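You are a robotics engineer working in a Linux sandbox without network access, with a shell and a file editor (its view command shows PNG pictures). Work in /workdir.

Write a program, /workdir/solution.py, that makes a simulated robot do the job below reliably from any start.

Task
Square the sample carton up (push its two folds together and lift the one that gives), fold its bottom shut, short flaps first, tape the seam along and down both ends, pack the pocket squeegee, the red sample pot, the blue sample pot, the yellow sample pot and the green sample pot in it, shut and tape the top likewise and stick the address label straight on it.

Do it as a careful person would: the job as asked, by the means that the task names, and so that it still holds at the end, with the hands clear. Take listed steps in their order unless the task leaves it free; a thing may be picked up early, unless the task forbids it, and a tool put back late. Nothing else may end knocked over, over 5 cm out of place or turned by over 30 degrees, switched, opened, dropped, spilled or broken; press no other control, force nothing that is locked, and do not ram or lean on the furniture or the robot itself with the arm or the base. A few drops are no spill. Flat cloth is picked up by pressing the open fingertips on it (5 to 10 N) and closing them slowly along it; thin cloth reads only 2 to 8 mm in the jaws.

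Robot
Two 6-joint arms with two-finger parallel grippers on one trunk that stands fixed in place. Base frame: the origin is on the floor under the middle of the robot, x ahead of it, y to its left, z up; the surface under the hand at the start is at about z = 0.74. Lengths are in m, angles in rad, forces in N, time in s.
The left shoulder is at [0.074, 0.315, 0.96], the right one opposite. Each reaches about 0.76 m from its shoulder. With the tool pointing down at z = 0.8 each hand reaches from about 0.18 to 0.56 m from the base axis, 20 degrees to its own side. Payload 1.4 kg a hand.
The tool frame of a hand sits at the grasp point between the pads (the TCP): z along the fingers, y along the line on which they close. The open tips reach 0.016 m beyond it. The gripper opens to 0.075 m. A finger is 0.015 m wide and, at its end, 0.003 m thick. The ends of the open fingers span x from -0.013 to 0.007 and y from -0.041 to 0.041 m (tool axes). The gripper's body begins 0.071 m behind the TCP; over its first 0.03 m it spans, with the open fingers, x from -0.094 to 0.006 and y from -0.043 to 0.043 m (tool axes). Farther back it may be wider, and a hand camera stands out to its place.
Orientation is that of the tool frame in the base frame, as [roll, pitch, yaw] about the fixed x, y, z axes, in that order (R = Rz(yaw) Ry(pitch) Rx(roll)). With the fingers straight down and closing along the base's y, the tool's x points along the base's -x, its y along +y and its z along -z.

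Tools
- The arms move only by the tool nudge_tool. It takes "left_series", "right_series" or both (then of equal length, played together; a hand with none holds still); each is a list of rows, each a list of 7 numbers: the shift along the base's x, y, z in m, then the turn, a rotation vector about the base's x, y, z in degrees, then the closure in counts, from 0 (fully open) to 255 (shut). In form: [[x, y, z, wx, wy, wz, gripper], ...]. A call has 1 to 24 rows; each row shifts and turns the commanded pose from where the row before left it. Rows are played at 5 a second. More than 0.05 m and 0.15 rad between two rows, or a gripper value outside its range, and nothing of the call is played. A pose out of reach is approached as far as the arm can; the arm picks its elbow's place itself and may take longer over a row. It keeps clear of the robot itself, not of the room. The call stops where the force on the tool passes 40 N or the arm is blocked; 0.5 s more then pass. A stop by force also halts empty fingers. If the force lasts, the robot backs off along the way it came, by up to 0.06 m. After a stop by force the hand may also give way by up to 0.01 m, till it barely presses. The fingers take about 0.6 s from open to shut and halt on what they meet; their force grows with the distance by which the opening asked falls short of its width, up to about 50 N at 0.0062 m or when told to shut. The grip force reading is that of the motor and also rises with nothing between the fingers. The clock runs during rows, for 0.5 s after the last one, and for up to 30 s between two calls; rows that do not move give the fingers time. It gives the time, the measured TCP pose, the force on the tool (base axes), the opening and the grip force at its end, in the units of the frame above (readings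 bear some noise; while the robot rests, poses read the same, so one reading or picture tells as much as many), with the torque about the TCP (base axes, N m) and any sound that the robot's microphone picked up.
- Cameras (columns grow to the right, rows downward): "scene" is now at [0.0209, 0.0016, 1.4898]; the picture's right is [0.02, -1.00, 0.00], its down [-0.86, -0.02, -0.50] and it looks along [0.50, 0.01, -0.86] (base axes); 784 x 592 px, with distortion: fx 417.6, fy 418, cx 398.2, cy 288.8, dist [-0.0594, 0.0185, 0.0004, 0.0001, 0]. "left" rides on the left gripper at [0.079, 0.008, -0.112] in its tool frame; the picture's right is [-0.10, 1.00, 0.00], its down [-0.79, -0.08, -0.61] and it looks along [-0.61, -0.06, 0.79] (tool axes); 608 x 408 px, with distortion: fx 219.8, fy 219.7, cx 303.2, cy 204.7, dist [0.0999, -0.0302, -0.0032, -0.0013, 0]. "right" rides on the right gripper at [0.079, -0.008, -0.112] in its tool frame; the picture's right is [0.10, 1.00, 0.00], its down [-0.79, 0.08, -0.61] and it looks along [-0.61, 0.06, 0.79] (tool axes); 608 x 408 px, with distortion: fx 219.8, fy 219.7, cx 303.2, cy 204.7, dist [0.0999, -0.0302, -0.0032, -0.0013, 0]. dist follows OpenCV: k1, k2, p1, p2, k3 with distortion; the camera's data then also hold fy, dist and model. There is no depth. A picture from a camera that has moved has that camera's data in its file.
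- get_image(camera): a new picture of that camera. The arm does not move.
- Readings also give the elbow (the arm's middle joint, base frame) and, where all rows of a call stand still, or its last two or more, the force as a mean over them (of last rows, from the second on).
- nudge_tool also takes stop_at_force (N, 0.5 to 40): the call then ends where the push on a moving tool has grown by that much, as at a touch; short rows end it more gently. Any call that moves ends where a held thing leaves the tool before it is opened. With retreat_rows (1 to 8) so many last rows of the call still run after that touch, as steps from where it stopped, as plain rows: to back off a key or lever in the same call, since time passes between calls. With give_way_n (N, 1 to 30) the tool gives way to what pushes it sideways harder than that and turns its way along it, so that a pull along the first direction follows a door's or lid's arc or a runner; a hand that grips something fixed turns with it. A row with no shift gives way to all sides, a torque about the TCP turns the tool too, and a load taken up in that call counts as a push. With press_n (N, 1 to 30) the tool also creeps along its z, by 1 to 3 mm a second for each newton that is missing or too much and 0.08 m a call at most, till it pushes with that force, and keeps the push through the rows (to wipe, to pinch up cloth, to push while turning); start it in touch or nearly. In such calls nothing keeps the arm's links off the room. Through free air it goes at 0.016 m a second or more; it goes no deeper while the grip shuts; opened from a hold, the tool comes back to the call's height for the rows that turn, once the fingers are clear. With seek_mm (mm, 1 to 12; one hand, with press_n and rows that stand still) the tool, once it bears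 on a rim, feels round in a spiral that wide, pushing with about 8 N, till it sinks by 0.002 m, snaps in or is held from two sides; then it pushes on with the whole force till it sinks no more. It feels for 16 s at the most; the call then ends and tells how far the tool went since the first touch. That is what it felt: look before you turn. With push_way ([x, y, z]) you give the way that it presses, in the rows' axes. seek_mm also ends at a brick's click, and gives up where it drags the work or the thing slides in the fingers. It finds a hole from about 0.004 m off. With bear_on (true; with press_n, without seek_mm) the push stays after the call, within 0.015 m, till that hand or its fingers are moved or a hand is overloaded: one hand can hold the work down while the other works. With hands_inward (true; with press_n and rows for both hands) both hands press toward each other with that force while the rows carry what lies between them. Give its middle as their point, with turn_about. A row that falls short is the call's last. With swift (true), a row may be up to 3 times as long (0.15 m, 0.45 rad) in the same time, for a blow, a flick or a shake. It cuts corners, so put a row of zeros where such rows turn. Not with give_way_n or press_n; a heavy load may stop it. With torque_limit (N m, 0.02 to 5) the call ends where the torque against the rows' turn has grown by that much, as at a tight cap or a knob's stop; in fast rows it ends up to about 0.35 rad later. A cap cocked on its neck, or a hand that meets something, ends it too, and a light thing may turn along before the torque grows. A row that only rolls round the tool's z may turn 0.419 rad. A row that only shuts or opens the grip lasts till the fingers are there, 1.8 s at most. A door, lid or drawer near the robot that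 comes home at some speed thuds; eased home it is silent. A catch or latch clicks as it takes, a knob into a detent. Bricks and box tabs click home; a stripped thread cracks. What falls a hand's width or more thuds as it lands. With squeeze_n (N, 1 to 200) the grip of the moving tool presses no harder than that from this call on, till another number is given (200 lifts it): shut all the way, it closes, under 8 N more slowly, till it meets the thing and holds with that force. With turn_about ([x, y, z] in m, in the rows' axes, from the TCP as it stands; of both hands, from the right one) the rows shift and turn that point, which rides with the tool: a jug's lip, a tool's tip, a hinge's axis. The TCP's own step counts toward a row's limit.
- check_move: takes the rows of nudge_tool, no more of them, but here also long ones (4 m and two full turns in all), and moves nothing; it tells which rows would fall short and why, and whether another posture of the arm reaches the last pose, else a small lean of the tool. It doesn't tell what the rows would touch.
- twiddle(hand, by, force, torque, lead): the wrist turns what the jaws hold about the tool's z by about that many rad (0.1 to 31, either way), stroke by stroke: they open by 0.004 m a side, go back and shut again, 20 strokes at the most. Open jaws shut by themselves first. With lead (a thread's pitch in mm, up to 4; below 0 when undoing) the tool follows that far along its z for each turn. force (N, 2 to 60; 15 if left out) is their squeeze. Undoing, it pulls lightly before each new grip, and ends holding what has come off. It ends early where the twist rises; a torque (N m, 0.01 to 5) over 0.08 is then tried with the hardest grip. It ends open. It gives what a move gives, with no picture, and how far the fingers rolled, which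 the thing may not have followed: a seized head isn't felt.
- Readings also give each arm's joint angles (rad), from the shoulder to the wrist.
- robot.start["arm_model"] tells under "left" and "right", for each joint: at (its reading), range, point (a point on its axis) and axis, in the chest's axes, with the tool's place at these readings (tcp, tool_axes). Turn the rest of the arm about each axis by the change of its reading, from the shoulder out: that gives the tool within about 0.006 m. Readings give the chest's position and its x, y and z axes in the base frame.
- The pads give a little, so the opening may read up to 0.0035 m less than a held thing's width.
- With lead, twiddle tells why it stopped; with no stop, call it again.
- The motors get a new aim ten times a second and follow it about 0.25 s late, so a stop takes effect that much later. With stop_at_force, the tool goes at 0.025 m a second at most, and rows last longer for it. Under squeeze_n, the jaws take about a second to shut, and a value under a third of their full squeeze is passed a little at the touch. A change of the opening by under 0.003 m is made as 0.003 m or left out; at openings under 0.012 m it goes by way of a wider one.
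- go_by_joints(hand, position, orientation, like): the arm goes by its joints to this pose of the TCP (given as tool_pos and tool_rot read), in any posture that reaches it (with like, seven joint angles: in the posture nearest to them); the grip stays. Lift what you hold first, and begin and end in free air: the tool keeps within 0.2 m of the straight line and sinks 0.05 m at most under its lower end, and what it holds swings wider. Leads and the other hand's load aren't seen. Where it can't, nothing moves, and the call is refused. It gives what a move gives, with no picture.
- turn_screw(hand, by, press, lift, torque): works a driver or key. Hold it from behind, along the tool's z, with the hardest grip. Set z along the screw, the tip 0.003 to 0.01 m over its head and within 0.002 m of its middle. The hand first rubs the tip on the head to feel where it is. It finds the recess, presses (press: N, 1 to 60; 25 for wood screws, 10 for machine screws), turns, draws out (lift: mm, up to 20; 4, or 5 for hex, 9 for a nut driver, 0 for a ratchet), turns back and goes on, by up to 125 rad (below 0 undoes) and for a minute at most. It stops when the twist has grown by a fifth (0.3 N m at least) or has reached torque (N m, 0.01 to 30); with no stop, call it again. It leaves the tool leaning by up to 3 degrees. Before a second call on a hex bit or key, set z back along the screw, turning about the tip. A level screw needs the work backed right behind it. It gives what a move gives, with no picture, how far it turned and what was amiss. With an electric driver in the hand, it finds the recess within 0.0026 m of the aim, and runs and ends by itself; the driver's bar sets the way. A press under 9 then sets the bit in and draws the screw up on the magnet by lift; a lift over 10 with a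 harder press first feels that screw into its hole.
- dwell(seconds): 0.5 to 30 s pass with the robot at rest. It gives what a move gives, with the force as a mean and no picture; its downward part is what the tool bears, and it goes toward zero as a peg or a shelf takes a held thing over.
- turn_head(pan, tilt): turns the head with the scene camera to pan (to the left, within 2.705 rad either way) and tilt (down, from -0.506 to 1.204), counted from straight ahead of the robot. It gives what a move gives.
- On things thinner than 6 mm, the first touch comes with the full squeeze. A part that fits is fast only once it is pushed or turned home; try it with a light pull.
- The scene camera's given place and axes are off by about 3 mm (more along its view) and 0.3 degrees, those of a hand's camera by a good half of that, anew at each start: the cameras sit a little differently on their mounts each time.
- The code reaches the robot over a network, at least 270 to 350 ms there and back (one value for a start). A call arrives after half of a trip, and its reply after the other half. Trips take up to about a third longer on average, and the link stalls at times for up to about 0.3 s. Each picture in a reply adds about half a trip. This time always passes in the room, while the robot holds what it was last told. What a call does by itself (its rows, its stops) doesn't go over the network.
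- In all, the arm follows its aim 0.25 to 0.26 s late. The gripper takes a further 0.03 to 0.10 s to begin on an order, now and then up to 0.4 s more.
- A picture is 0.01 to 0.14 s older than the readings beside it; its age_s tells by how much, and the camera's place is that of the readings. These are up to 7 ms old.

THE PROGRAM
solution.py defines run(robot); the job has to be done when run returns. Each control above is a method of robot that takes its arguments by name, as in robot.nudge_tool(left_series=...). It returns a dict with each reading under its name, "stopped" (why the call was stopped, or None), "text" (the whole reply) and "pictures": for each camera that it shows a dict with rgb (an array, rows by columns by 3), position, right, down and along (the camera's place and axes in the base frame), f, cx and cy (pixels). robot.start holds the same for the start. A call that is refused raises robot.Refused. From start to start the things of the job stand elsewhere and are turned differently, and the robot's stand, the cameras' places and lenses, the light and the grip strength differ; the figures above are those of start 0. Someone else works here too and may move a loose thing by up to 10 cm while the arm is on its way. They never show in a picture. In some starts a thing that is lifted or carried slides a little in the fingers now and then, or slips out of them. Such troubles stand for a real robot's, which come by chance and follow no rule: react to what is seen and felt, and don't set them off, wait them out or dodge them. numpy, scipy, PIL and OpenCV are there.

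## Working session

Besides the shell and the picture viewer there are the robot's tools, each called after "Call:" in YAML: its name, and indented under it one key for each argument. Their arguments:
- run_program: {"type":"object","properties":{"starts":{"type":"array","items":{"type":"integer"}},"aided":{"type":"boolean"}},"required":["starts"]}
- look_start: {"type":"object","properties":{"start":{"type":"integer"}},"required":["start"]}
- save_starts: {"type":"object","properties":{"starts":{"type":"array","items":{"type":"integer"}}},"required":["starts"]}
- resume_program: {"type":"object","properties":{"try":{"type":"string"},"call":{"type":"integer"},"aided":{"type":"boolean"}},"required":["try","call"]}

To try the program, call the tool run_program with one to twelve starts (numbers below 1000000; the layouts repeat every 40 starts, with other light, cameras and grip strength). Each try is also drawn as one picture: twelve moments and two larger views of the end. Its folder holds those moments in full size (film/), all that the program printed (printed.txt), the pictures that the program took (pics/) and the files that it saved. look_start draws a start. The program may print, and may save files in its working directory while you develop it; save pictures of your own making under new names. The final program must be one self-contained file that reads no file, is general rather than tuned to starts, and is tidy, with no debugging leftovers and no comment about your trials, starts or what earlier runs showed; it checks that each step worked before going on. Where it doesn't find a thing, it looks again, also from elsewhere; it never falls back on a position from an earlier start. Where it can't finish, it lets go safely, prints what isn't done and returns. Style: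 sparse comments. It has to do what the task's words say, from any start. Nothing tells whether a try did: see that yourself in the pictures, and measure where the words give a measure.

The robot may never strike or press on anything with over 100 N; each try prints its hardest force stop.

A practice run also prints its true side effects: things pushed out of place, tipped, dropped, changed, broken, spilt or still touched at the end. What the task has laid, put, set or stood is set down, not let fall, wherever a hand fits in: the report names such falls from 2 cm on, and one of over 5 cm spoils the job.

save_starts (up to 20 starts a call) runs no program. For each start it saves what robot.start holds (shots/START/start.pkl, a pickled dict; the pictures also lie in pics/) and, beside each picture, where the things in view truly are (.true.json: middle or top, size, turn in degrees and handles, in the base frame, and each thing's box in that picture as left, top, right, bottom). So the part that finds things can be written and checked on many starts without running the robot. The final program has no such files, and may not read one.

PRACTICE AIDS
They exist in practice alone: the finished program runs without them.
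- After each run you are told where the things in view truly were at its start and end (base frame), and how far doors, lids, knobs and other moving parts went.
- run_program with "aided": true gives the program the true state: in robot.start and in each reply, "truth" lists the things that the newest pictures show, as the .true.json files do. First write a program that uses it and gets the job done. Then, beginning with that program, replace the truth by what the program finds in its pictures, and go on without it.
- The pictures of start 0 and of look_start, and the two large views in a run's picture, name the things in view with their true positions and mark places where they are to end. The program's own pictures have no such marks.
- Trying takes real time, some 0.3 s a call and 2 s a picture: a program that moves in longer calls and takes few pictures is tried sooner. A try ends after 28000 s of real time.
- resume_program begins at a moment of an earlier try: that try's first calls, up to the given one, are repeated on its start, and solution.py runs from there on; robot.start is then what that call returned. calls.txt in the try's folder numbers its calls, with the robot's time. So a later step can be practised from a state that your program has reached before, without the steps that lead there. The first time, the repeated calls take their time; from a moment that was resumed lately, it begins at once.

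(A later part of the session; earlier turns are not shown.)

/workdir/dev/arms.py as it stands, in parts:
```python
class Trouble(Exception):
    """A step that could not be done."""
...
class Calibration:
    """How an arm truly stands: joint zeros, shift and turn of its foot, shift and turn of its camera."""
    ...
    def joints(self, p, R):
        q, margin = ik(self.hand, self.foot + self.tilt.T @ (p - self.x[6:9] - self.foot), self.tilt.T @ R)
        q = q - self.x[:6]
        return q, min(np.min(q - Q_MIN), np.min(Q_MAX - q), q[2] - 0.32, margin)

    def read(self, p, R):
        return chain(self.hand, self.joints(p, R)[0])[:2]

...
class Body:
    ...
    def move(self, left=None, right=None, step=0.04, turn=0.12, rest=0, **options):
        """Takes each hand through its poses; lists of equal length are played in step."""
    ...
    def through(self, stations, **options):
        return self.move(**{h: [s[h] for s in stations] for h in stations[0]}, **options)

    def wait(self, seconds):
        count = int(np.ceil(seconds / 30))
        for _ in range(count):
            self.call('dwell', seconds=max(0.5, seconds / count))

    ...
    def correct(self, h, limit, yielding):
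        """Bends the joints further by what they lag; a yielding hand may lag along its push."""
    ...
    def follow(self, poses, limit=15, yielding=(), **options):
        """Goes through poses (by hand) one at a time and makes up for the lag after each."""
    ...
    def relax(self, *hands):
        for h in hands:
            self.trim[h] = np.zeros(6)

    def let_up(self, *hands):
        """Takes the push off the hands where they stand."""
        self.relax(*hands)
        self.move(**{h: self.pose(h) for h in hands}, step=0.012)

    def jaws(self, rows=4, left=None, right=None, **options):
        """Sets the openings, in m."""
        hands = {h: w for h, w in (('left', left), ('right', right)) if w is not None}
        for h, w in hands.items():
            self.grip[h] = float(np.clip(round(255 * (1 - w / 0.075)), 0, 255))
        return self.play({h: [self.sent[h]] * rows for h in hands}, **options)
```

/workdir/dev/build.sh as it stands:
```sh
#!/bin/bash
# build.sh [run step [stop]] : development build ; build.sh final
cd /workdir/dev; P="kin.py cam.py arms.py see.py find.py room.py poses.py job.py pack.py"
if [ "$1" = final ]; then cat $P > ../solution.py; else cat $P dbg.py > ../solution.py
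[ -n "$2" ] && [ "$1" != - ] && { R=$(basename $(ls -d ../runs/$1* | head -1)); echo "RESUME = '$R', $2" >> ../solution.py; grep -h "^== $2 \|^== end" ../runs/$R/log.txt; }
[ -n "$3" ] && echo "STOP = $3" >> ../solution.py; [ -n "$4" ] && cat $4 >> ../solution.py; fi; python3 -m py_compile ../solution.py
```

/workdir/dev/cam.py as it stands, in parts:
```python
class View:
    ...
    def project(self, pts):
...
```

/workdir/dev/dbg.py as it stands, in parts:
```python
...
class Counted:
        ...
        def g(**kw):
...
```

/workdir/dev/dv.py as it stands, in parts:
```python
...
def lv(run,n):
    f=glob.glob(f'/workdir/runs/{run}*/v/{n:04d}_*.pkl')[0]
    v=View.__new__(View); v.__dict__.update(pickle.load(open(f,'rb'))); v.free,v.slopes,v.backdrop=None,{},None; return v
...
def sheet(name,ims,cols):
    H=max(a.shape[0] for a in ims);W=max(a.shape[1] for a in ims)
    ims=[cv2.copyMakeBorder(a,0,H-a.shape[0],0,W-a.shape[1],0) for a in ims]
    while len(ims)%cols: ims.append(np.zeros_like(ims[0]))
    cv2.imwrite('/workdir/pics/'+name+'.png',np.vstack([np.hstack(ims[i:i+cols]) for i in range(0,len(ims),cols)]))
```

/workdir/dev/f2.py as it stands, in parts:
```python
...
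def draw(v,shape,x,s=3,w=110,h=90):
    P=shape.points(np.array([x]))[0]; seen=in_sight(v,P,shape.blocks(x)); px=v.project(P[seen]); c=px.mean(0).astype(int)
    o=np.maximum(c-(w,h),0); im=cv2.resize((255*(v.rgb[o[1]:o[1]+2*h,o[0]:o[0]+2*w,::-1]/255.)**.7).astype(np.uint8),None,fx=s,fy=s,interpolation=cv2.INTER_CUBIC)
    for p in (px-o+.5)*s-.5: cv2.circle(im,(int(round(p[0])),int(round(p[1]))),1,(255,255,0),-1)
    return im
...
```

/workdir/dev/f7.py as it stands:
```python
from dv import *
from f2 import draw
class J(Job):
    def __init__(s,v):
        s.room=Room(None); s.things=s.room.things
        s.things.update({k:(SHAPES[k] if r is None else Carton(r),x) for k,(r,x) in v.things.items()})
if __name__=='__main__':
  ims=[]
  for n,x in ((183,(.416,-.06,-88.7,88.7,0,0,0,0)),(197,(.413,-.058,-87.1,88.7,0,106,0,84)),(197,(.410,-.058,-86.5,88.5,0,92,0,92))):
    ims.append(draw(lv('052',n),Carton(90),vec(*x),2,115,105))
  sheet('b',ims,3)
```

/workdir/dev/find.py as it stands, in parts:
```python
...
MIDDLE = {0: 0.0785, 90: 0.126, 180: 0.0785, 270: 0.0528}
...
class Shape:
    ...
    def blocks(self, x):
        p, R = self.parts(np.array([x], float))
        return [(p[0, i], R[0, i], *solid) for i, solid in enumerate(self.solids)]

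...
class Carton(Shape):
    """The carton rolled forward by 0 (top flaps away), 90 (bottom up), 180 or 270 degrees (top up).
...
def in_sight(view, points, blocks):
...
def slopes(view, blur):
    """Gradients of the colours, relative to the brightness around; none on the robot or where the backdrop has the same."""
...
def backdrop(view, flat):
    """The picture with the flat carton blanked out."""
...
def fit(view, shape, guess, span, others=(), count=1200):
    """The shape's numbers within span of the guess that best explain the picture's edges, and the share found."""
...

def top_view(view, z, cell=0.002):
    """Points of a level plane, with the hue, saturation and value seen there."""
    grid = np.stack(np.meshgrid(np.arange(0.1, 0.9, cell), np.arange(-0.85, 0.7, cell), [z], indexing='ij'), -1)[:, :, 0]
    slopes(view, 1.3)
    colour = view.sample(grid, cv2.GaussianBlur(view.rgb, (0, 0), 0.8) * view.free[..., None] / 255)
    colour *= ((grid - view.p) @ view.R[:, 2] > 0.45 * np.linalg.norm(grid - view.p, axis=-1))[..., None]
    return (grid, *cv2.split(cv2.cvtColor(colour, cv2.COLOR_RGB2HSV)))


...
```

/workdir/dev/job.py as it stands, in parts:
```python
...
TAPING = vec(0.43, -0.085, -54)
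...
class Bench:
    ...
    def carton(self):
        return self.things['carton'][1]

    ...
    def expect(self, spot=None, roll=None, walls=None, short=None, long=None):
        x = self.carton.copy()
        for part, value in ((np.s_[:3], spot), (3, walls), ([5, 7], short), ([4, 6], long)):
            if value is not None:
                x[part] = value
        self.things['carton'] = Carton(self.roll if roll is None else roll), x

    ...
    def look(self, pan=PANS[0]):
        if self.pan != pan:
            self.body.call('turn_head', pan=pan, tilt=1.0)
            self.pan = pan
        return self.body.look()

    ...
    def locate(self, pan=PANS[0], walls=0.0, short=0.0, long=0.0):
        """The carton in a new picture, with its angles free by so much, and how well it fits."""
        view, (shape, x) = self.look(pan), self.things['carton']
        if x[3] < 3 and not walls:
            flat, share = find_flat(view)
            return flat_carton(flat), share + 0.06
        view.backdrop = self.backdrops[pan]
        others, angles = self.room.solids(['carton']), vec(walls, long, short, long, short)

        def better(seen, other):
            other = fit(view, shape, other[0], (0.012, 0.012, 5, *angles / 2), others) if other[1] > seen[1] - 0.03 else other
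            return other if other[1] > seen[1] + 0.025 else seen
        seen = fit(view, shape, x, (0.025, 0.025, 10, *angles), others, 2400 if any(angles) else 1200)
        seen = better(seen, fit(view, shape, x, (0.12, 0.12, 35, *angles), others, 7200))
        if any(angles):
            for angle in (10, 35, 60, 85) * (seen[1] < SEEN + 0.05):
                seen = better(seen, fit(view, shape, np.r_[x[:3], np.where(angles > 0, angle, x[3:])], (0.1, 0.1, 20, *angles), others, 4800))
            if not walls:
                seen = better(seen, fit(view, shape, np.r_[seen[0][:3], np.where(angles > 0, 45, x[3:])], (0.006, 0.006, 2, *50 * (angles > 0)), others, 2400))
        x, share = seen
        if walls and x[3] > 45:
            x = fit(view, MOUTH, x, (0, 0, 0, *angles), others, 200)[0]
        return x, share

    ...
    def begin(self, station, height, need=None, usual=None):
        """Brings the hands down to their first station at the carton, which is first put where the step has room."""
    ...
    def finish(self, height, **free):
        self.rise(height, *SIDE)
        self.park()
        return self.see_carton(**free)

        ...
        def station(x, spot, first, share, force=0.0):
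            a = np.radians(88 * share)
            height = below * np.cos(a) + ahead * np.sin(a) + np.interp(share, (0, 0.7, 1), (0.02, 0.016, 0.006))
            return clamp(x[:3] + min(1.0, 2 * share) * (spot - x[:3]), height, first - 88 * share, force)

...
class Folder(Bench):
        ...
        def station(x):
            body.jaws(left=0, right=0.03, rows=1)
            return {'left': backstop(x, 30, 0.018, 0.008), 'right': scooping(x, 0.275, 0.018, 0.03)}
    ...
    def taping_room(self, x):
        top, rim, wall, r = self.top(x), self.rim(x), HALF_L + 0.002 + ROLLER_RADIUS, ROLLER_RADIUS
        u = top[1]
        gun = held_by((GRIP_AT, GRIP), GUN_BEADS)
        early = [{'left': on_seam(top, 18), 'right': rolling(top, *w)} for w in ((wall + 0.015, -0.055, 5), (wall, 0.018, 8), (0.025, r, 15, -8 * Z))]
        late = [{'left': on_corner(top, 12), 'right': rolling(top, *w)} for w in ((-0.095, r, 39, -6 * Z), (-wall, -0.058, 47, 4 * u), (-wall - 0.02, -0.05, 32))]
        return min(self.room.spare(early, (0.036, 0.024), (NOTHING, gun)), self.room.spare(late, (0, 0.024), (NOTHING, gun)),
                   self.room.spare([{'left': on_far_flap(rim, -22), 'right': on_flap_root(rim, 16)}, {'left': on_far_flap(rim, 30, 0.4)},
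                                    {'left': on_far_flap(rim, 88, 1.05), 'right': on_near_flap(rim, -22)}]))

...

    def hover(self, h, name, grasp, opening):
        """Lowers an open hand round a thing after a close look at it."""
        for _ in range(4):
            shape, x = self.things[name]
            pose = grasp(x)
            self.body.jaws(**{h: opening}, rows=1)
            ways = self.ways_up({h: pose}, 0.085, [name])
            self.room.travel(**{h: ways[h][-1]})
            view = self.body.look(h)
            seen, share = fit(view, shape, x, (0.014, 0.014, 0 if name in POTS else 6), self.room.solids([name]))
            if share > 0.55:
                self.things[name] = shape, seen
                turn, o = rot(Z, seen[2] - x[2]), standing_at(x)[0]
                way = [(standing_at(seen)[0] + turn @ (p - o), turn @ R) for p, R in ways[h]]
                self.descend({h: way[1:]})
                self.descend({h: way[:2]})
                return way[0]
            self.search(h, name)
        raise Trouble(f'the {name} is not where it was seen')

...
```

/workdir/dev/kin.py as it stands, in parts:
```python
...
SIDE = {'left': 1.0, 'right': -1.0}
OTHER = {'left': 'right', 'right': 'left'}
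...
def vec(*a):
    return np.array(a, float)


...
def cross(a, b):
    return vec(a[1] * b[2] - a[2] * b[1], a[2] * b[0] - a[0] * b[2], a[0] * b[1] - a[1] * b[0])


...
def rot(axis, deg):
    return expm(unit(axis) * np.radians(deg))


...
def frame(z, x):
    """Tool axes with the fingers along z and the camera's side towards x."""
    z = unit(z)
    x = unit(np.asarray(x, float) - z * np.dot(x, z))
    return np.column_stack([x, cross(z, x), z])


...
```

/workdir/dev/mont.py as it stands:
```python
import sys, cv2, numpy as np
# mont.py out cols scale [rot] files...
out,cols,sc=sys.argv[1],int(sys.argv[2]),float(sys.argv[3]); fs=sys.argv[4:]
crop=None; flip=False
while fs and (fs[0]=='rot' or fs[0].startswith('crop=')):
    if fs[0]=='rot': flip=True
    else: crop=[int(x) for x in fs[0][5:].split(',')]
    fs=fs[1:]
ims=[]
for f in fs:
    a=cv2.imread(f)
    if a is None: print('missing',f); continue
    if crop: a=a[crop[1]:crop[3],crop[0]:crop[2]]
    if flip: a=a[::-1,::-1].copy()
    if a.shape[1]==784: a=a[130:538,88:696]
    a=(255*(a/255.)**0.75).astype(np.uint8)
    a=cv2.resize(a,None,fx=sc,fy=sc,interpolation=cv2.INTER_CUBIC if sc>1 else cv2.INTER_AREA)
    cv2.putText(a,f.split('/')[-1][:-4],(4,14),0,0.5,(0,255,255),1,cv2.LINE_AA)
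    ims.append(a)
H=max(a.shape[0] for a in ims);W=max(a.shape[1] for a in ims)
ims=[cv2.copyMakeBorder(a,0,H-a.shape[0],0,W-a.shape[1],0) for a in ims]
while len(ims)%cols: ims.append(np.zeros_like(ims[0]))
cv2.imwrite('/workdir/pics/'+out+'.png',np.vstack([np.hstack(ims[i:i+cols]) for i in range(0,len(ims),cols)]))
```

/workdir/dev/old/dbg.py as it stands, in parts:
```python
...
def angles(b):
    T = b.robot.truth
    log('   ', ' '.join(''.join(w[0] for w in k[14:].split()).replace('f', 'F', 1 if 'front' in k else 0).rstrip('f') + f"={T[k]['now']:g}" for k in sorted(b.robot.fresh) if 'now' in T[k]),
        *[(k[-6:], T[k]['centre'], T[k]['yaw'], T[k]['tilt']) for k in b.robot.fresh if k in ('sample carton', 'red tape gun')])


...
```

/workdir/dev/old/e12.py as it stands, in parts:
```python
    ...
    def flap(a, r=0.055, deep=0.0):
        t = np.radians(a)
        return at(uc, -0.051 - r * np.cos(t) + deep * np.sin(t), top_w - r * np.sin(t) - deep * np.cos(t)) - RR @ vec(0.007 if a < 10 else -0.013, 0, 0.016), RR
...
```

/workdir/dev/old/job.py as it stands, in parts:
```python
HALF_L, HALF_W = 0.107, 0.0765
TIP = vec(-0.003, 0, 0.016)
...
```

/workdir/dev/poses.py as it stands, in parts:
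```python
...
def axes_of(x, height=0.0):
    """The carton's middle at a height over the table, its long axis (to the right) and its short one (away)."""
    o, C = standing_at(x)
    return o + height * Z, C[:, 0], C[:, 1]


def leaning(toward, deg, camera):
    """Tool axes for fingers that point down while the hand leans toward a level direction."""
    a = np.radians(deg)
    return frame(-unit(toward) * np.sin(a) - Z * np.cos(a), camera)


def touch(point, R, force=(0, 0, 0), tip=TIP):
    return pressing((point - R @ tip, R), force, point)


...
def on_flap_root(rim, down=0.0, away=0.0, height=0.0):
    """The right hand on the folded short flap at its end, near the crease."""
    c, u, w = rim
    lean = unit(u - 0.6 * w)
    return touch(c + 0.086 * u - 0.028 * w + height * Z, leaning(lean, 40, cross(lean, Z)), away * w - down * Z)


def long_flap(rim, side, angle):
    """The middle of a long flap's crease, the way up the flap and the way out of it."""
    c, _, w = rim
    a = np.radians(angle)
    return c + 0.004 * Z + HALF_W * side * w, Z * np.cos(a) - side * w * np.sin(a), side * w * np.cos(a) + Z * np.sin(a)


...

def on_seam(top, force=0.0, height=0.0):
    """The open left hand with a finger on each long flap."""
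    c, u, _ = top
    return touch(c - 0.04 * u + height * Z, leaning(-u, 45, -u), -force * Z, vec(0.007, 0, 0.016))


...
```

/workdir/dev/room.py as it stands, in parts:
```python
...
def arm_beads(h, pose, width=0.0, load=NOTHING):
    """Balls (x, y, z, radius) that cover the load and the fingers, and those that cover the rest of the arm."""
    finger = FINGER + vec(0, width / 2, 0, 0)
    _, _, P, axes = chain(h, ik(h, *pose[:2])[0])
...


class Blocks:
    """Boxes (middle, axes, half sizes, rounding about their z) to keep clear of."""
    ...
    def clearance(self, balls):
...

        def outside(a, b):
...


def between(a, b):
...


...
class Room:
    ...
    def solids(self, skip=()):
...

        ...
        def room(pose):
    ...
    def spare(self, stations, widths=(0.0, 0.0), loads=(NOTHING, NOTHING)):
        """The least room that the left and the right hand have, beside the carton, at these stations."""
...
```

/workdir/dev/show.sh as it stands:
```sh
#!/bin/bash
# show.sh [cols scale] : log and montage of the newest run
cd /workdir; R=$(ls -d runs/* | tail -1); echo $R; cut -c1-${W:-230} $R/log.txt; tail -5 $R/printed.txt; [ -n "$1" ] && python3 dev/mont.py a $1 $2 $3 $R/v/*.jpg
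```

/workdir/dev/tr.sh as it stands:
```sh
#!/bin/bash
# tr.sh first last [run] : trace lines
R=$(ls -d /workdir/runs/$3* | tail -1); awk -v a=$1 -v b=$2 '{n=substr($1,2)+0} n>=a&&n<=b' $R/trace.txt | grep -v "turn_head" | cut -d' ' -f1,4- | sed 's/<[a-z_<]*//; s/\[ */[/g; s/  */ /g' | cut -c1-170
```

```bash
cd /workdir/dev; python3 - <<'E'
s=open('poses.py').read()
old=s[s.index("def long_flap("):s.index("def on_seam(")]
s=s.replace(old,'''def on_long_flap(rim, side, along, angle, moment, R, pull=0.0):
    """A fingertip on the far (1) or the near (-1) long flap. R makes the tool's axes from the way out of the flap."""
    c, u, w = rim
    n, a = side * w, np.radians(angle)
    out, up = n * np.cos(a) + Z * np.sin(a), Z * np.cos(a) - n * np.sin(a)
    point = c + 0.004 * Z + along * u + HALF_W * n + 0.058 * up + 0.003 * out
    return touch(point, R(out), -moment / 0.058 * (out + 0.3 * np.cos(a) * up) - pull * n, vec(-0.003, 0, 0.017))


def on_near_flap(rim, angle, moment=0.0):
    return on_long_flap(rim, -1, 0.03, angle, moment, lambda out: leaning(-rim[2], 50, -rim[1]))


def on_far_flap(rim, angle, moment=0.0):
    """The left hand rolls with the flap, so that the side of its fingertip, which grips best, stays on it."""
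    z = leaning(rot(Z, -np.interp(angle, (20, 70), (38, 12))) @ -rim[1], np.interp(angle, (0, 20, 45, 70), (73, 67, 54, 44)), X)[:, 2]
    return on_long_flap(rim, 1, 0.06, angle, moment, lambda out: frame(z, cross(out, z)))


def holding_far_flap(rim, angle, moment=0.0, pull=0.0):
    """The left hand turned so that the near flap can pass it."""
    R = leaning(rot(Z, -np.interp(angle, (45, 88), (28, 16))) @ -rim[1], np.interp(angle, (45, 88), (55, 47)), -rim[2])
    return on_long_flap(rim, 1, 0.0, angle, moment, lambda out: R, pull)


''')
open('poses.py','w').write(s)
s=open('job.py').read()
old=s[s.index("                   self.room.spare([{'left': on_far_flap(rim, -22)"):s.index("    def hover(")]
s=s.replace(old,'''                   self.room.spare([{'left': on_far_flap(rim, -22), 'right': on_flap_root(rim, 16)}, {'left': on_far_flap(rim, 88, 0.6)},
                                    {'left': holding_far_flap(rim, 88, 1.05), 'right': on_near_flap(rim, -22)}]))

    def crease(self, h, first, station):
        """Leads one hand's long flap shut. A station is made from the angle, the moment and the other hand's counterpush."""
        for angle in (-8, 0, 6, 13, 21, 29, 37, 46, 55, 64, 73, 81, 88):
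            if angle > first - 12:
                moment = np.interp(angle, (-5, 0, 10, 90), (0, 0.18, 0.32, 0.52))
                self.body.move(**station(angle, moment, 11 * moment * np.cos(np.radians(angle))), step=0.012)
                self.body.correct(h, 5, False)

    def fold_far(self):
        """The right hand keeps the carton in place and its short flap down."""
        body = self.body
        x = self.begin(lambda x: {'left': on_far_flap(self.rim(x), x[6] - 22), 'right': on_flap_root(self.rim(x), height=0.02)}, 0.07, self.taping_room, TAPING)
        rim = self.rim(x)
        body.follow([{'right': on_flap_root(rim, down)} for down in (2, 9, 16)], limit=4, yielding=['right'], step=0.008)
        self.crease('left', x[6], lambda a, moment, push: {'left': on_far_flap(rim, a, moment), 'right': on_flap_root(rim, 16, push)})
        self.look()
        body.wait(8)
        body.relax('left')
        body.move(left=[on_far_flap(rim, a, max(0, a - 55) / 90) for a in (88, 78, 68, 58, 48, 30)], step=0.012)
        body.let_up('right')
        self.expect(long=(x[4], 48))

    def fold_near(self):
        """The left hand keeps the carton in place and the far flap down."""
        body = self.body
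        x = self.begin(lambda x: {'left': holding_far_flap(self.rim(x), x[6] - 16), 'right': on_near_flap(self.rim(x), x[4] - 22)}, 0.05, self.taping_room, TAPING)
        rim = self.rim(x)
        body.follow([{'left': holding_far_flap(rim, x[6] + share * (88 - x[6]), 0.52 * share)} for share in (0, 0.25, 0.5, 0.75, 1)], limit=4, step=0.012)
        body.follow([{'left': holding_far_flap(rim, 88, moment)} for moment in (0.8, 1.05)], limit=4, yielding=['left'], step=0.012)
        self.crease('right', x[4], lambda a, moment, push: {'left': holding_far_flap(rim, 88, 1.05, push), 'right': on_near_flap(rim, a, moment)})
        self.look()
        body.wait(30)
        body.relax(*SIDE)
        body.through([{'left': holding_far_flap(rim, a, max(0, a - 55) / 90), 'right': on_near_flap(rim, a, max(0, a - 55) / 90)} for a in (88, 78, 68, 58, 48, 36)], step=0.012)
        self.expect(long=52)

    def fold_long(self):
        for _ in range(5):
            self.body.jaws(left=0, right=0, rows=1)
            (self.fold_far if self.carton[6] < 32 else self.fold_near)()
            if self.finish(0.06, long=16)[[4, 6]].min() > 40:
                return
        raise Trouble('the long flaps do not stay down')

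''')
open('job.py','w').write(s)
E
cat > k1.py <<'E'
from dv import *
cal={h:Calibration(h) for h in SIDE}
def rep(h,p,roll,y,oth):
    b=np.concatenate(arm_beads(h,p)); far=b[np.linalg.norm(b[:,:3]-(p[0]+p[1]@TIP),axis=1)>.03]
    return f"{cal[h].joints(*p[:2])[1]:.2f}/{1000*Blocks(Carton(roll).blocks(y)).clearance(far):.0f}/{1000*between(b,np.concatenate(arm_beads(OTHER[h],oth))):.0f}"
for roll in (90,270):
  x=vec(.44,-.05,-53,90,0,90,0,90); rim=axes_of(x,MIDDLE[roll]+.047)
  Y_=lambda n,f: np.r_[x[:4],max(n,0),90,max(f,0),90]
  print(roll,'far',*[rep('left',on_far_flap(rim,a,.4),roll,Y_(0,a),on_flap_root(rim)) for a in (-22,0,20,40,55,70,88)])
  print(roll,'hold',*[rep('left',holding_far_flap(rim,a,.4),roll,Y_(0,max(a,45)),on_near_flap(rim,-22)) for a in (20,30,45,55,70,88)])
  print(roll,'hold2',*[rep('left',holding_far_flap(rim,88,.4),roll,Y_(a,88),on_near_flap(rim,a)) for a in (0,20,30,45,55,70,88)])
  print(roll,'near',*[rep('right',on_near_flap(rim,a,.4),roll,Y_(a,88),holding_far_flap(rim,88)) for a in (-22,0,20,45,70,88)])
E
python3 k1.py; ./build.sh 053 4 5
```

```text
90 far 0.24/33/120 0.42/13/103 0.53/16/88 0.80/16/73 0.86/16/63 0.67/17/51 0.22/14/42
90 hold 0.73/39/153 0.74/30/144 0.75/15/132 0.82/16/126 0.88/17/120 0.85/10/121
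90 hold2 0.85/10/104 0.85/10/86 0.85/10/77 0.85/10/63 0.85/10/54 0.85/10/42 0.85/10/35
90 near 0.64/36/121 0.71/14/104 0.74/19/86 0.72/21/63 0.71/17/42 0.70/12/35
270 far 0.38/33/120 0.42/13/103 0.53/16/88 0.85/16/73 0.86/16/63 0.67/17/51 0.22/14/42
270 hold 0.73/39/153 0.74/30/144 0.75/15/132 0.82/16/126 0.88/17/120 0.85/10/121
270 hold2 0.85/10/104 0.85/10/86 0.85/10/77 0.85/10/63 0.85/10/54 0.85/10/42 0.85/10/35
270 near 0.43/36/121 0.51/14/104 0.57/19/86 0.63/21/63 0.65/17/42 0.65/12/35
== 4 fold the long bottom flaps call 197 t=475 real 374
```

Call:
resume_program:
  try: "053_start16"
  call: 197
  aided: true

```text
start 16: the program ran to its end; ended at 901 s after 170 calls; force stops 0; side effects: none; picture: runs/057_start16/film.png
truly, at the start (base frame, m): sample carton middle [0.407, -0.03, 0.742], turned -85.0 degrees; pocket squeegee middle [0.456, 0.258, 0.755], turned 105.0 degrees; sample carton inside top [0.363, -0.034, 0.818], turned -85.0 degrees; red sample pot middle [0.387, 0.2, 0.765], turned 90.0 degrees; blue sample pot middle [0.37, 0.285, 0.765], turned 99.0 degrees; yellow sample pot middle [0.304, 0.183, 0.765], turned 108.0 degrees; green sample pot middle [0.287, 0.268, 0.765], turned 117.0 degrees; address label middle [0.483, -0.394, 0.815], turned -91.0 degrees; sample carton front bottom flap middle [0.319, -0.038, 0.742], turned to 0.0 degrees (shut 90.0, open 0.0); sample carton left bottom flap middle [0.32, -0.007, 0.748], turned to 0.0 degrees (shut 90.0, open 0.0); sample carton back bottom flap middle [0.331, -0.187, 0.751], turned to 0.0 degrees (shut 90.0, open 0.0); goods tray middle [0.379, 0.243, 0.746], turned 102.0 degrees; sample carton left wall middle [0.405, 0.0, 0.748], turned to 2.0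 degrees (shut 90.0, open 0.0); sample carton back wall middle [0.419, -0.18, 0.751], turned to 178.0 degrees (shut 90.0, open 0.0); sample carton left top flap middle [0.49, 0.006, 0.748], turned to 0.0 degrees (shut 90.0, open 0.0); sample carton front top flap middle [0.496, -0.023, 0.742], turned to 0.0 degrees (shut 90.0, open 0.0)
truly, at the end (base frame, m): sample carton middle [0.42, -0.069, 0.866], turned -50.0 degrees; pocket squeegee middle [0.456, 0.258, 0.755], turned 105.0 degrees; sample carton inside top [0.479, -0.02, 0.911], turned -50.0 degrees; red sample pot middle [0.387, 0.2, 0.765], turned 90.0 degrees; blue sample pot middle [0.37, 0.285, 0.765], turned 99.0 degrees; yellow sample pot middle [0.304, 0.183, 0.765], turned 108.0 degrees; green sample pot middle [0.287, 0.268, 0.765], turned 117.0 degrees; address label middle [0.483, -0.394, 0.815], turned -91.0 degrees; red tape gun middle [0.407, -0.555, 0.769], turned 7.0 degrees; label feeder middle [0.509, -0.394, 0.777], turned -91.0 degrees; goods tray middle [0.379, 0.243, 0.746], turned 102.0 degrees
truly, parts that move: sample carton front bottom flap turns from 90 (shut) to 0 (open) degrees: 0 at the start, -1.4 to 14.4 on the way, 1.4 at the end; sample carton left bottom flap turns from 90 (shut) to 0 (open) degrees: 0 at the start, 0 to 91.6 on the way, 91 at the end; sample carton back bottom flap turns from 90 (shut) to 0 (open) degrees: 0 at the start, -1.3 to 90.5 on the way, 53.4 at the end; sample carton left wall turns from 90 (shut) to 0 (open) degrees: 2 at the start, 2 to 90.4 on the way, 87.4 at the end; sample carton back wall turns from 90 (shut) to 0 (open) degrees: 178 at the start, 89.6 to 178 on the way, 92.6 at the end; sample carton left top flap turns from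 90 (shut) to 0 (open) degrees: 0 at the start, 0 to 1.3 on the way, 0.5 at the end; sample carton front top flap turns from 90 (shut) to 0 (open) degrees: 0 at the start, -15.2 to 3.7 on the way, -3.1 at the end; sample carton right wall turns from 90 (shut) to 0 (open) degrees: 88.3 at the start, 88.3 to 90.4 on the way, 90.4 at the end
```

```bash
cd /workdir/dev; ./show.sh; ./tr.sh 216 280 | cut -c1-140 | grep -v "descend\|rise\|park\|begin"
```

```text
runs/057_start16
== 4 fold the long bottom flaps call 197 t=476 real 1
  #211 see_carton [442 -41 -53.1 88.7 0 88 0 88] 0.65  | T 
  arranged [442 -41 -53.1] need 22 stand 20
  #233 look [436 -48 866] 35.2 bb=90 bw=93 lb=91 lw=87 rb=123
  #240 see_carton [434 -47 -53.0 88.7 -1 88 51 88] 0.67  | T 
  arranged [434 -47 -53.0] need 24 stand 28
  #267 look [461 -27 863] 36.0 bb=90 bt=19 bw=93 Ft=-12 lb=91 lw=87 rb=92
  #272 see_carton [443 -34 -55.2 88.7 26 88 36 88] 0.66  | T 
  arranged [443 -34 -55.2] need 9 stand 20
  #295 look [473 -15 863] 37.6 bb=90 bt=19 bw=91 Ft=-15 lb=91 lw=89 rb=92
  #300 see_carton [449 -31 -53.8 88.7 34 88 37 88] 0.65  | T 
  arranged [449 -31 -53.8] need 12 stand 14
  #322 look [482  -6 863] 38.4 bb=90 bt=19 bw=92 Ft=-13 lb=91 lw=88 rb=92
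  #327 see_carton [459 -17 -53.4 88.7 27 88 37 88] 0.63  | T 
  #340 see_carton [440 -40 -55.5 88.7 27 88 37 88] 0.64  | T 
  arranged [440 -40 -55.5] need 11 stand 22
  #362 look [476 -18 863] 36.8 bb=90 bt=19 bw=92 Ft=-12 lb=92 lw=88 rb=93
  #367 see_carton [457 -38 -54.5 88.7 38 88 36 88] 0.63  | T 
Traceback (most recent call last):
  File "solution.py", line 2320, in run
    step()
    ~~~~^^
  File "solution.py", line 1731, in fold_long
    raise Trouble('the long flaps do not stay down')
<run_path>.Trouble: the long flaps do not stay down

#217 fold_far t=521 | l [558 -11 972] lag [1 1 -1] 0d F [2 0 0] w0 | r [469 -136 926] lag [0 1 1] 0d F [-8 -1 0] w0 
#218 fold_far t=523 | l [558 -11 972] lag [1 1 -1] 0d F [2 0 0] w0 | r [470 -138 918] lag [0 0 -7] 1d F [3 -1 10] w0 
#219 fold_far t=525 | l [558 -11 972] lag [1 1 -1] 0d F [2 0 0] w0 | r [470 -139 916] lag [0 -2 -9] 1d F [0 1 13] w0 
#220 crease t=526 | l [549 -17 975] lag [1 3 -1] 1d F [4 0 1] w0 | r [470 -138 916] lag [0 -1 -9] 1d F [0 -1 13] w0 
#221 crease t=528 | l [534 -29 974] lag [-7 -5 -3] 2d F [10 -2 1] w0 | r [471 -137 916] lag [1 0 -9] 1d F [2 -2 16] w0 
#222 crease t=529 | l [531 -30 972] lag [-6 -2 -5] 1d F [5 1 1] w0 | r [471 -136 916] lag [2 1 -9] 0d F [4 -2 15] w0 
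#223 crease t=530 | l [529 -32 973] lag [-2 0 -4] 1d F [6 0 2] w0 | r [471 -136 916] lag [2 1 -9] 0d F [-6 -2 13] w0 
#224 crease t=531 | l [529 -33 974] lag [3 4 -3] 1d F [8 0 2] w0 | r [471 -136 916] lag [2 1 -9] 0d F [-3 -2 14] w0 
#225 crease t=532 | l [525 -35 974] lag [6 7 0] 2d F [10 1 3] w0 | r [471 -136 916] lag [2 1 -9] 0d F [-4 -2 13] w0 
#226 crease t=534 | l [521 -39 974] lag [8 8 2] 2d F [7 3 5] w0 | r [471 -137 916] lag [2 1 -9] 0d F [-2 -2 14] w0 
#227 crease t=535 | l [503 -53 965] lag [-3 -1 -3] 1d F [1 5 4] w0 | r [470 -138 916] lag [0 0 -9] 0d F [-4 -1 14] w0 
#228 crease t=536 | l [496 -58 958] lag [-5 -2 -4] 1d F [5 0 5] w0 | r [470 -138 916] lag [0 0 -9] 0d F [0 -1 16] w0 
#229 crease t=537 | l [492 -62 952] lag [-4 -2 -3] 1d F [4 0 5] w0 | r [470 -137 916] lag [0 0 -9] 0d F [-9 -1 13] w0 
#230 crease t=539 | l [489 -64 945] lag [-4 -1 -3] 1d F [1 0 6] w0 | r [470 -138 916] lag [0 0 -9] 0d F [-2 -1 15] w0 
#231 crease t=540 | l [488 -65 937] lag [-4 -1 -4] 1d F [5 -4 6] w0 | r [470 -137 916] lag [1 0 -9] 0d F [2 0 15] w0 
#232 crease t=541 | l [489 -63 929] lag [-2 3 -5] 1d F [0 -1 6] w0 | r [470 -137 916] lag [1 0 -9] 0d F [1 -1 16] w0 
#234 fold_far t=551 | l [489 -63 929] lag [-2 3 -5] 1d F [2 0 5] w0 | r [470 -137 916] lag [1 0 -9] 0d F [0 0 13] w0 
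#235 fold_far t=555 | l [518 -44 978] lag [0 -2 3] 0d F [6 -4 1] w0 | r [470 -137 916] lag [1 0 -9] 0d F [0 0 13] w0 
#236 fold_far t=557 | l [518 -45 977] lag [0 -2 3] 0d F [1 0 1] w0 | r [468 -136 924] lag [-2 1 8] 1d F [-7 0 -1] w0 
#241 fold_long t=569 
#247 fold_near t=580 | l [457 -16 965] lag [2 -1 -1] 0d F [1 1 2] w0 | r [357 -137 979] lag [-1 1 -1] 0d F [-1 -1 0] w0 
#248 fold_near t=582 | l [447 -17 955] lag [-3 2 -4] 1d F [3 -1 1] w0 | r [357 -138 979] lag [-1 0 -1] 0d F [0 -1 0] w0 
#249 fold_near t=583 | l [442 -20 941] lag [-4 2 -10] 2d F [2 0 3] w0 | r [357 -138 979] lag [-1 0 -1] 0d F [0 0 0] w0 
#250 fold_near t=584 | l [439 -21 933] lag [-4 3 -10] 2d F [4 -1 4] w0 | r [357 -138 979] lag [-1 0 -1] 0d F [1 0 -1] w0 
#251 fold_near t=586 | l [439 -22 929] lag [-2 4 -5] 2d F [3 0 8] w0 | r [357 -138 979] lag [-1 0 -1] 0d F [0 1 0] w0 
#252 fold_near t=587 | l [438 -22 927] lag [-3 4 -7] 2d F [1 1 10] w0 | r [357 -138 979] lag [-1 0 -1] 0d F [0 0 0] w0 
#253 fold_near t=588 | l [436 -22 925] lag [-5 4 -9] 1d F [1 2 15] w0 | r [357 -138 979] lag [-1 0 -1] 0d F [-1 0 0] w0 
#254 crease t=590 | l [436 -22 924] lag [-5 4 -10] 2d F [-3 4 16] w0 | r [367 -130 984] lag [-3 -1 -1] 0d F [-2 -1 -1] w0 
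#255 crease t=591 | l [435 -23 925] lag [-7 3 -9] 2d F [-2 4 16] w0 | r [378 -124 988] lag [2 1 2] 1d F [-2 -2 -1] w0 
#256 crease t=592 | l [435 -23 925] lag [-7 3 -9] 2d F [0 6 14] w0 | r [380 -122 983] lag [-1 -1 -3] 0d F [-6 -3 -1] w0 
#257 crease t=593 | l [435 -24 925] lag [-7 2 -9] 2d F [2 5 16] w0 | r [383 -119 978] lag [-4 -2 -7] 2d F [-6 -4 -2] w0 
#258 crease t=594 | l [436 -22 924] lag [-5 4 -10] 2d F [1 6 17] w0 | r [385 -115 971] lag [-8 -3 -12] 3d F [-6 -6 0] w0 
#259 crease t=595 | l [439 -22 924] lag [-3 4 -10] 1d F [1 8 15] w0 | r [388 -112 966] lag [-11 -5 -14] 4d F [-8 -6 1] w0 
#260 crease t=596 | l [443 -19 924] lag [2 7 -10] 2d F [2 6 16] w0 | r [389 -111 954] lag [-16 -7 -22] 6d F [-8 -6 3] w0 
#261 crease t=597 | l [448 -17 923] lag [6 9 -11] 3d F [2 6 15] w0 | r [395 -106 953] lag [-15 -7 -17] 5d F [-5 -8 5] w0 
#262 crease t=599 | l [450 -16 923] lag [9 10 -11] 3d F [1 6 15] w0 | r [395 -106 934] lag [-21 -11 -30] 8d F [-7 -5 2] w0 
#263 crease t=600 | l [454 -13 922] lag [12 13 -12] 4d F [4 5 14] w0 | r [399 -103 928] lag [-21 -11 -28] 8d F [-7 -5 4] w0 
#264 crease t=601 | l [454 -13 921] lag [13 13 -13] 4d F [1 5 15] w0 | r [399 -103 927] lag [-23 -13 -21] 7d F [-11 -9 11] w0 
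#265 crease t=602 | l [457 -12 921] lag [16 14 -13] 5d F [0 7 14] w0 | r [401 -101 925] lag [-23 -13 -15] 6d F [-12 -9 16] w0 
#266 crease t=604 | l [461 -10 921] lag [19 16 -13] 6d F [3 5 14] w0 | r [404 -99 923] lag [-21 -11 -10] 5d F [-10 -11 17] w0 
#268 fold_near t=635 | l [461 -10 921] lag [19 16 -13] 6d F [2 6 15] w0 | r [404 -99 923] lag [-21 -11 -10] 5d F [-10 -10 17] w0 
#269 fold_near t=640 | l [463 -8 978] lag [-1 0 1] 0d F [-2 0 -1] w0 | r [404 -106 978] lag [0 -2 2] 0d F [1 0 0] w0 
#273 fold_long t=648 
#279 fold_near t=660 | l [478 6 970] lag [2 1 -6] 1d F [4 0 2] w0 | r [385 -107 984] lag [0 0 -2] 0d F [0 0 0] w0 
#280 fold_near t=661 | l [463 -4 961] lag [-4 -2 -8] 1d F [7 -1 2] w0 | r [385 -107 984] lag [0 0 -2] 0d F [1 0 0] w0 
```

```bash
cd /workdir/dev; cat > f12.py <<'E'
from dv import *
from f2 import draw
from f7 import J
bg=lv('048',36); backdrop(bg,bg.things['carton'][1])
ims=[]
for r,n,true in (('057',272,(.443,-.034,-55,88.7,1,92,53,92)),('057',367,(.451,-.044,-50,88.7,1,92,53,92)),('055',258,(.435,-.009,-48,88.7,-1,92,53,92))):
    v=lv(r,n); v.backdrop=bg; j=J(v); others=j.room.solids(['carton'])
    t=fit(v,Carton(90),true,(.02,.02,5,0,0,0,0,0),others); w=fit(v,Carton(90),np.r_[true[:4],45,88,45,88],(.02,.02,5,0,16,0,16,0),others,2400)
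    print(r,n,t[0],round(t[1],3),w[0],round(w[1],3))
    ims+=[draw(v,Carton(90),t[0],2,115,105),draw(v,Carton(90),w[0],2,115,105)]
sheet('b',ims[::2]+ims[1::2],3)
E
time python3 f12.py
```

```text
057 272 [  0.4659  -0.023  -52.378   88.7      1.      92.      53.      92.    ] 0.701 [  0.4429  -0.0344 -55.2458  88.7     25.8853  88.      36.6248  88.    ] 0.66
057 367 [  0.4556  -0.041  -51.7474  88.7      1.      92.      53.      92.    ] 0.492 [  0.4452  -0.0259 -49.8848  88.7     28.239   88.      33.7868  88.    ] 0.606
055 258 [  0.4544   0.0081 -44.2495  88.7     -1.      92.      53.      92.    ] 0.744 [  0.4554   0.007  -44.4621  88.7     60.1278  88.      52.35    88.    ] 0.658
real	0m3.228s
user	0m2.556s
sys	0m0.382s
```

View /workdir/pics/b.png

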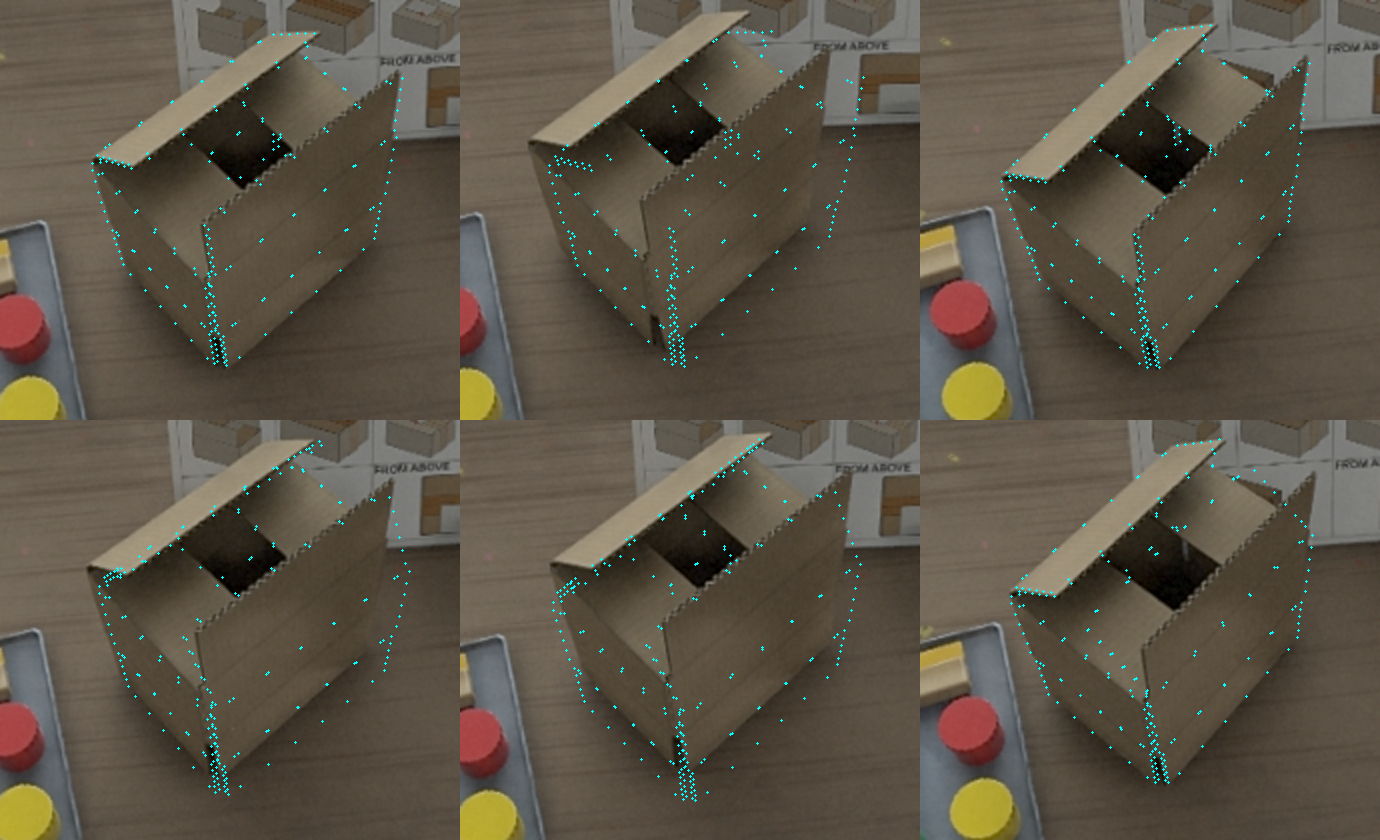

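```bash
cd /workdir/dev; python3 - <<'E'
s=open('find.py').read()
s=s.replace('''def top_view(''','''def explained(view, shape, x, others):
    """How much of the picture's edges lies on the shape's, with no pixel counted twice."""
    points, lines = shape.points(x[None])[0], np.zeros((view.h, view.w), np.uint8)
    for px, seen in zip(np.round(8 * view.project(points)).astype(np.int32), in_sight(view, points, shape.blocks(x) + others)):
        if seen.sum() > 1:
            cv2.polylines(lines, [px[seen]], False, 1, 2, shift=3)
    strength = np.sqrt(sum((g[lines > 0] ** 2).sum(1) for g in slopes(view, 0.8)))
    return np.clip(strength - 0.02, 0, 0.05).sum()


def top_view(''')
open('find.py','w').write(s)
s=open('job.py').read()
old=s[s.index("        def better(seen, other):"):s.index("        if walls and x[3] > 45:")]
s=s.replace(old,'''        def likely(guess):
            rough = fit(view, shape, guess, (0.12, 0.12, 35, *angles), others, 7200)[0]
            return fit(view, shape, rough, (0.012, 0.012, 5, *angles / 2), others)
        states = [x]
        if walls:
            states += [np.r_[x[:3], angle, x[4:]] for angle in (10, 35, 60, 88) if abs(angle - x[3]) > 12]
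        for flap in np.flatnonzero(angles[1:]) + 4:
            states += [np.where(np.arange(8) == flap, angle, y) for y in states for angle in (5, 50) if abs(angle - x[flap]) > 22]
        fits = [fit(view, shape, x, (0.025, 0.025, 10, *angles), others, 2400 if any(angles) else 1200)] + [likely(y) for y in states]
        x, share = max(fits, key=lambda seen: explained(view, shape, seen[0], others) * (1.05 if seen is fits[0] else 1))
''').replace("vec(walls, long, short, long, short)\n\n","vec(walls, long, short, long, short)\n\n")
s=s.replace("(0, 0.18, 0.32, 0.52))","(0, 0.2, 0.4, 0.48, 0.46))").replace("np.interp(angle, (-5, 0, 10, 90), (0, 0.2, 0.4,","np.interp(angle, (-5, 0, 10, 35, 90), (0, 0.2, 0.4,").replace("11 * moment * np.cos","14 * moment * np.cos")
open('job.py','w').write(s)
s=open('poses.py').read()
s=s.replace("lambda out: leaning(-rim[2], 50, -rim[1]))","lambda out: leaning(-rim[2], np.interp(angle, (30, 88), (20, 30)), -rim[1]))")
open('poses.py','w').write(s)
E
cat > f13.py <<'E'
from dv import *
from f7 import J
bg=lv('048',36); backdrop(bg,bg.things['carton'][1])
for r,n,true,free in (('057',272,(.466,-.023,-52,1,53),dict(long=16)),('057',367,(.479,-.02,-50,1,53),dict(long=16)),('055',258,(.454,.008,-44,-1,53),dict(long=16)),('053',239,(.483,-.015,-52,17,52),dict(long=16)),('054',257,(.391,-.144,-24,48,1),dict(long=16)),
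   ('053',197,(.41,-.058,-87,92,92),dict(short=20)),('052',183,(.416,-.06,-88.7),{}),('053',210,(.442,-.041,-53),{}),('049',130,(0,),dict(walls=16)),('049',96,(0,),dict(walls=16)),('049',63,(0,),dict(walls=12)),('049',75,(0,),dict(walls=12))):
    v=lv(r,n); j=J(v); j.look=lambda pan:v; j.backdrops={-.1:bg}; t0=time.time()
    x,sh=j.locate(**free); print(r,n,j.carton[3:],x.round(3),round(sh,2),true if len(true)>1 else [(k[14:],t['now']) for k,t in v.truth.items() if k.endswith('wall')],f'{time.time()-t0:.1f}s')
E
python3 f13.py; python3 k1.py | grep "near\|hold2"
```

```text
057 272 [88.6508 52.     88.     52.     88.    ] [  0.443  -0.034 -55.197  88.651  25.685  88.     35.621  88.   ] 0.66 (0.466, -0.023, -52, 1, 53) 3.1s
057 367 [88.6508 52.     88.     52.     88.    ] [  0.447  -0.026 -50.119  88.651  27.027  88.     34.352  88.   ] 0.61 (0.479, -0.02, -50, 1, 53) 2.8s
055 258 [88.6508 52.     88.     52.     88.    ] [  0.454   0.008 -43.915  88.651   0.575  88.     52.497  88.   ] 0.75 (0.454, 0.008, -44, -1, 53) 2.7s
053 239 [88.6508 58.     88.     58.     88.    ] [  0.453  -0.017 -50.613  88.651  56.291  88.     20.802  88.   ] 0.64 (0.483, -0.015, -52, 17, 52) 3.0s
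054 257 [88.6508 52.     88.     52.     88.    ] [  0.391  -0.143 -22.917  88.651  47.958  88.      2.099  88.   ] 0.84 (0.391, -0.144, -24, 48, 1) 2.9s
053 197 [88.6508  0.     85.      0.     85.    ] [  0.413  -0.058 -87.566  88.651   0.    104.271   0.     95.206] 0.71 (0.41, -0.058, -87, 92, 92) 6.2s
052 183 [88.6508  0.      0.      0.      0.    ] [  0.416  -0.06  -88.663  88.651   0.      0.      0.      0.   ] 0.77 (0.416, -0.06, -88.7) 1.2s
053 210 [88.6508  0.     88.      0.     88.    ] [  0.444  -0.042 -52.732  88.651   0.     88.      0.     88.   ] 0.67 (0.442, -0.041, -53) 1.1s
049 130 [118.   0.   0.   0.   0.] [   0.408   -0.11  -100.415    7.66     0.       0.       0.       0.   ] 0.83 [('left wall', 9.2), ('back wall', 170.8)] 3.5s
049 96 [8.0459 0.     0.     0.     0.    ] [   0.406   -0.115 -100.729    8.034    0.       0.       0.       0.   ] 0.79 [('left wall', 9.3), ('back wall', 170.7)] 2.7s
049 63 [2. 0. 0. 0. 0.] [  0.406  -0.124 -98.041   3.944   0.      0.      0.      0.   ] 0.99 [('left wall', 2.0), ('back wall', 178.0)] 2.8s
049 75 [2. 0. 0. 0. 0.] [   0.405   -0.127 -100.231    0.737    0.       0.       0.       0.   ] 0.8 [('back wall', 178.0)] 2.8s
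90 hold2 0.85/10/88 0.85/10/73 0.85/10/65 0.85/10/54 0.85/10/47 0.85/10/38 0.85/10/32
90 near 0.58/25/101 0.56/6/88 0.56/11/73 0.66/19/54 0.74/21/38 0.74/18/32
270 hold2 0.85/10/88 0.85/10/73 0.85/10/65 0.85/10/54 0.85/10/47 0.85/10/38 0.85/10/32
270 near 0.80/25/101 0.78/6/88 0.76/11/73 0.75/19/54 0.74/21/38 0.74/18/32
```

```bash
cd /workdir/dev; cat > f14.py <<'E'
from dv import *
from f7 import J
bg=lv('048',36); backdrop(bg,bg.things['carton'][1])
for r,n,true in (('057',272,(.466,-.023,-52,1,53)),('057',367,(.479,-.02,-50,1,53)),('053',239,(.483,-.015,-52,17,52))):
    v=lv(r,n); j=J(v); v.backdrop=bg; others=j.room.solids(['carton']); x=j.carton; S=Carton(90)
    def show(tag,f): print('  ',tag,f[0][[0,1,2,4,6]].round(3),round(f[1],2),round(explained(v,S,f[0],others),1))
    print(r,n); show('true',fit(v,S,(*true[:3],88.7,true[3],88,true[4],88),(.012,.012,5,0,8,0,8,0),others))
    for a,b in ((52,52),(5,52),(52,5),(5,5)):
        g=np.r_[x[:4],a,88,b,88]
        show(f'{a},{b} free',fit(v,S,g,(.12,.12,35,0,16,0,16,0),others,7200))
        f=fit(v,S,g,(.12,.12,35,0,0,0,0,0),others,7200); show(f'{a},{b} fixed',fit(v,S,f[0],(.012,.012,5,0,16,0,16,0),others))
E
python3 f14.py
```

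```text
057 272
   true [  0.464  -0.022 -52.275   3.515  51.538] 0.73 136.0
   52,52 free [  0.443  -0.037 -54.371  63.492  36.041] 0.56 80.7
   52,52 fixed [  0.465  -0.023 -52.718  63.873  51.644] 0.66 109.8
   5,52 free [  0.443  -0.034 -55.11   22.176  35.626] 0.65 87.7
   5,52 fixed [  0.464  -0.022 -52.299   3.388  51.712] 0.73 135.2
   52,5 free [  0.44   -0.032 -54.321  71.662  34.881] 0.57 82.8
   52,5 fixed [  0.443  -0.034 -55.094  25.971  36.267] 0.66 90.3
   5,5 free [  0.435  -0.025 -51.717   4.764  18.219] 0.55 94.2
   5,5 fixed [  0.443  -0.034 -54.972  25.439  35.408] 0.67 90.2
057 367
   true [  0.478  -0.022 -50.687   4.478  51.312] 0.73 132.6
   52,52 free [  0.451  -0.029 -52.003  67.359  35.149] 0.61 84.5
   52,52 fixed [  0.479  -0.023 -50.936  51.527  51.432] 0.67 110.9
   5,52 free [  0.458  -0.034 -53.449  24.679  35.947] 0.64 88.1
   5,52 fixed [  0.478  -0.022 -50.66    4.529  51.253] 0.73 132.7
   52,5 free [  0.458  -0.038 -51.571  41.137  35.437] 0.56 87.0
   52,5 fixed [  0.446  -0.026 -49.806  56.543  34.101] 0.59 84.3
   5,5 free [  0.458  -0.034 -54.164  14.202  20.284] 0.58 87.6
   5,5 fixed [  0.457  -0.035 -53.534  26.189  36.334] 0.65 91.3
053 239
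   true [  0.482  -0.014 -51.78   17.336  51.666] 0.71 132.0
   52,52 free [  0.461  -0.027 -55.338  41.604  37.701] 0.62 81.6
   52,52 fixed [  0.482  -0.014 -52.072  29.433  51.364] 0.67 114.2
   5,52 free [  0.45   -0.018 -51.845  19.094  35.058] 0.53 81.7
   5,52 fixed [  0.483  -0.014 -51.757  16.832  51.816] 0.71 132.6
   52,5 free [  0.465  -0.025 -54.562  46.182  22.462] 0.62 93.1
   52,5 fixed [  0.461  -0.025 -54.192  45.057  36.402] 0.63 82.9
   5,5 free [  0.453  -0.017 -50.61   20.362  20.762] 0.56 89.5
   5,5 fixed [  0.465  -0.026 -54.066  35.679  23.135] 0.6 91.3
```

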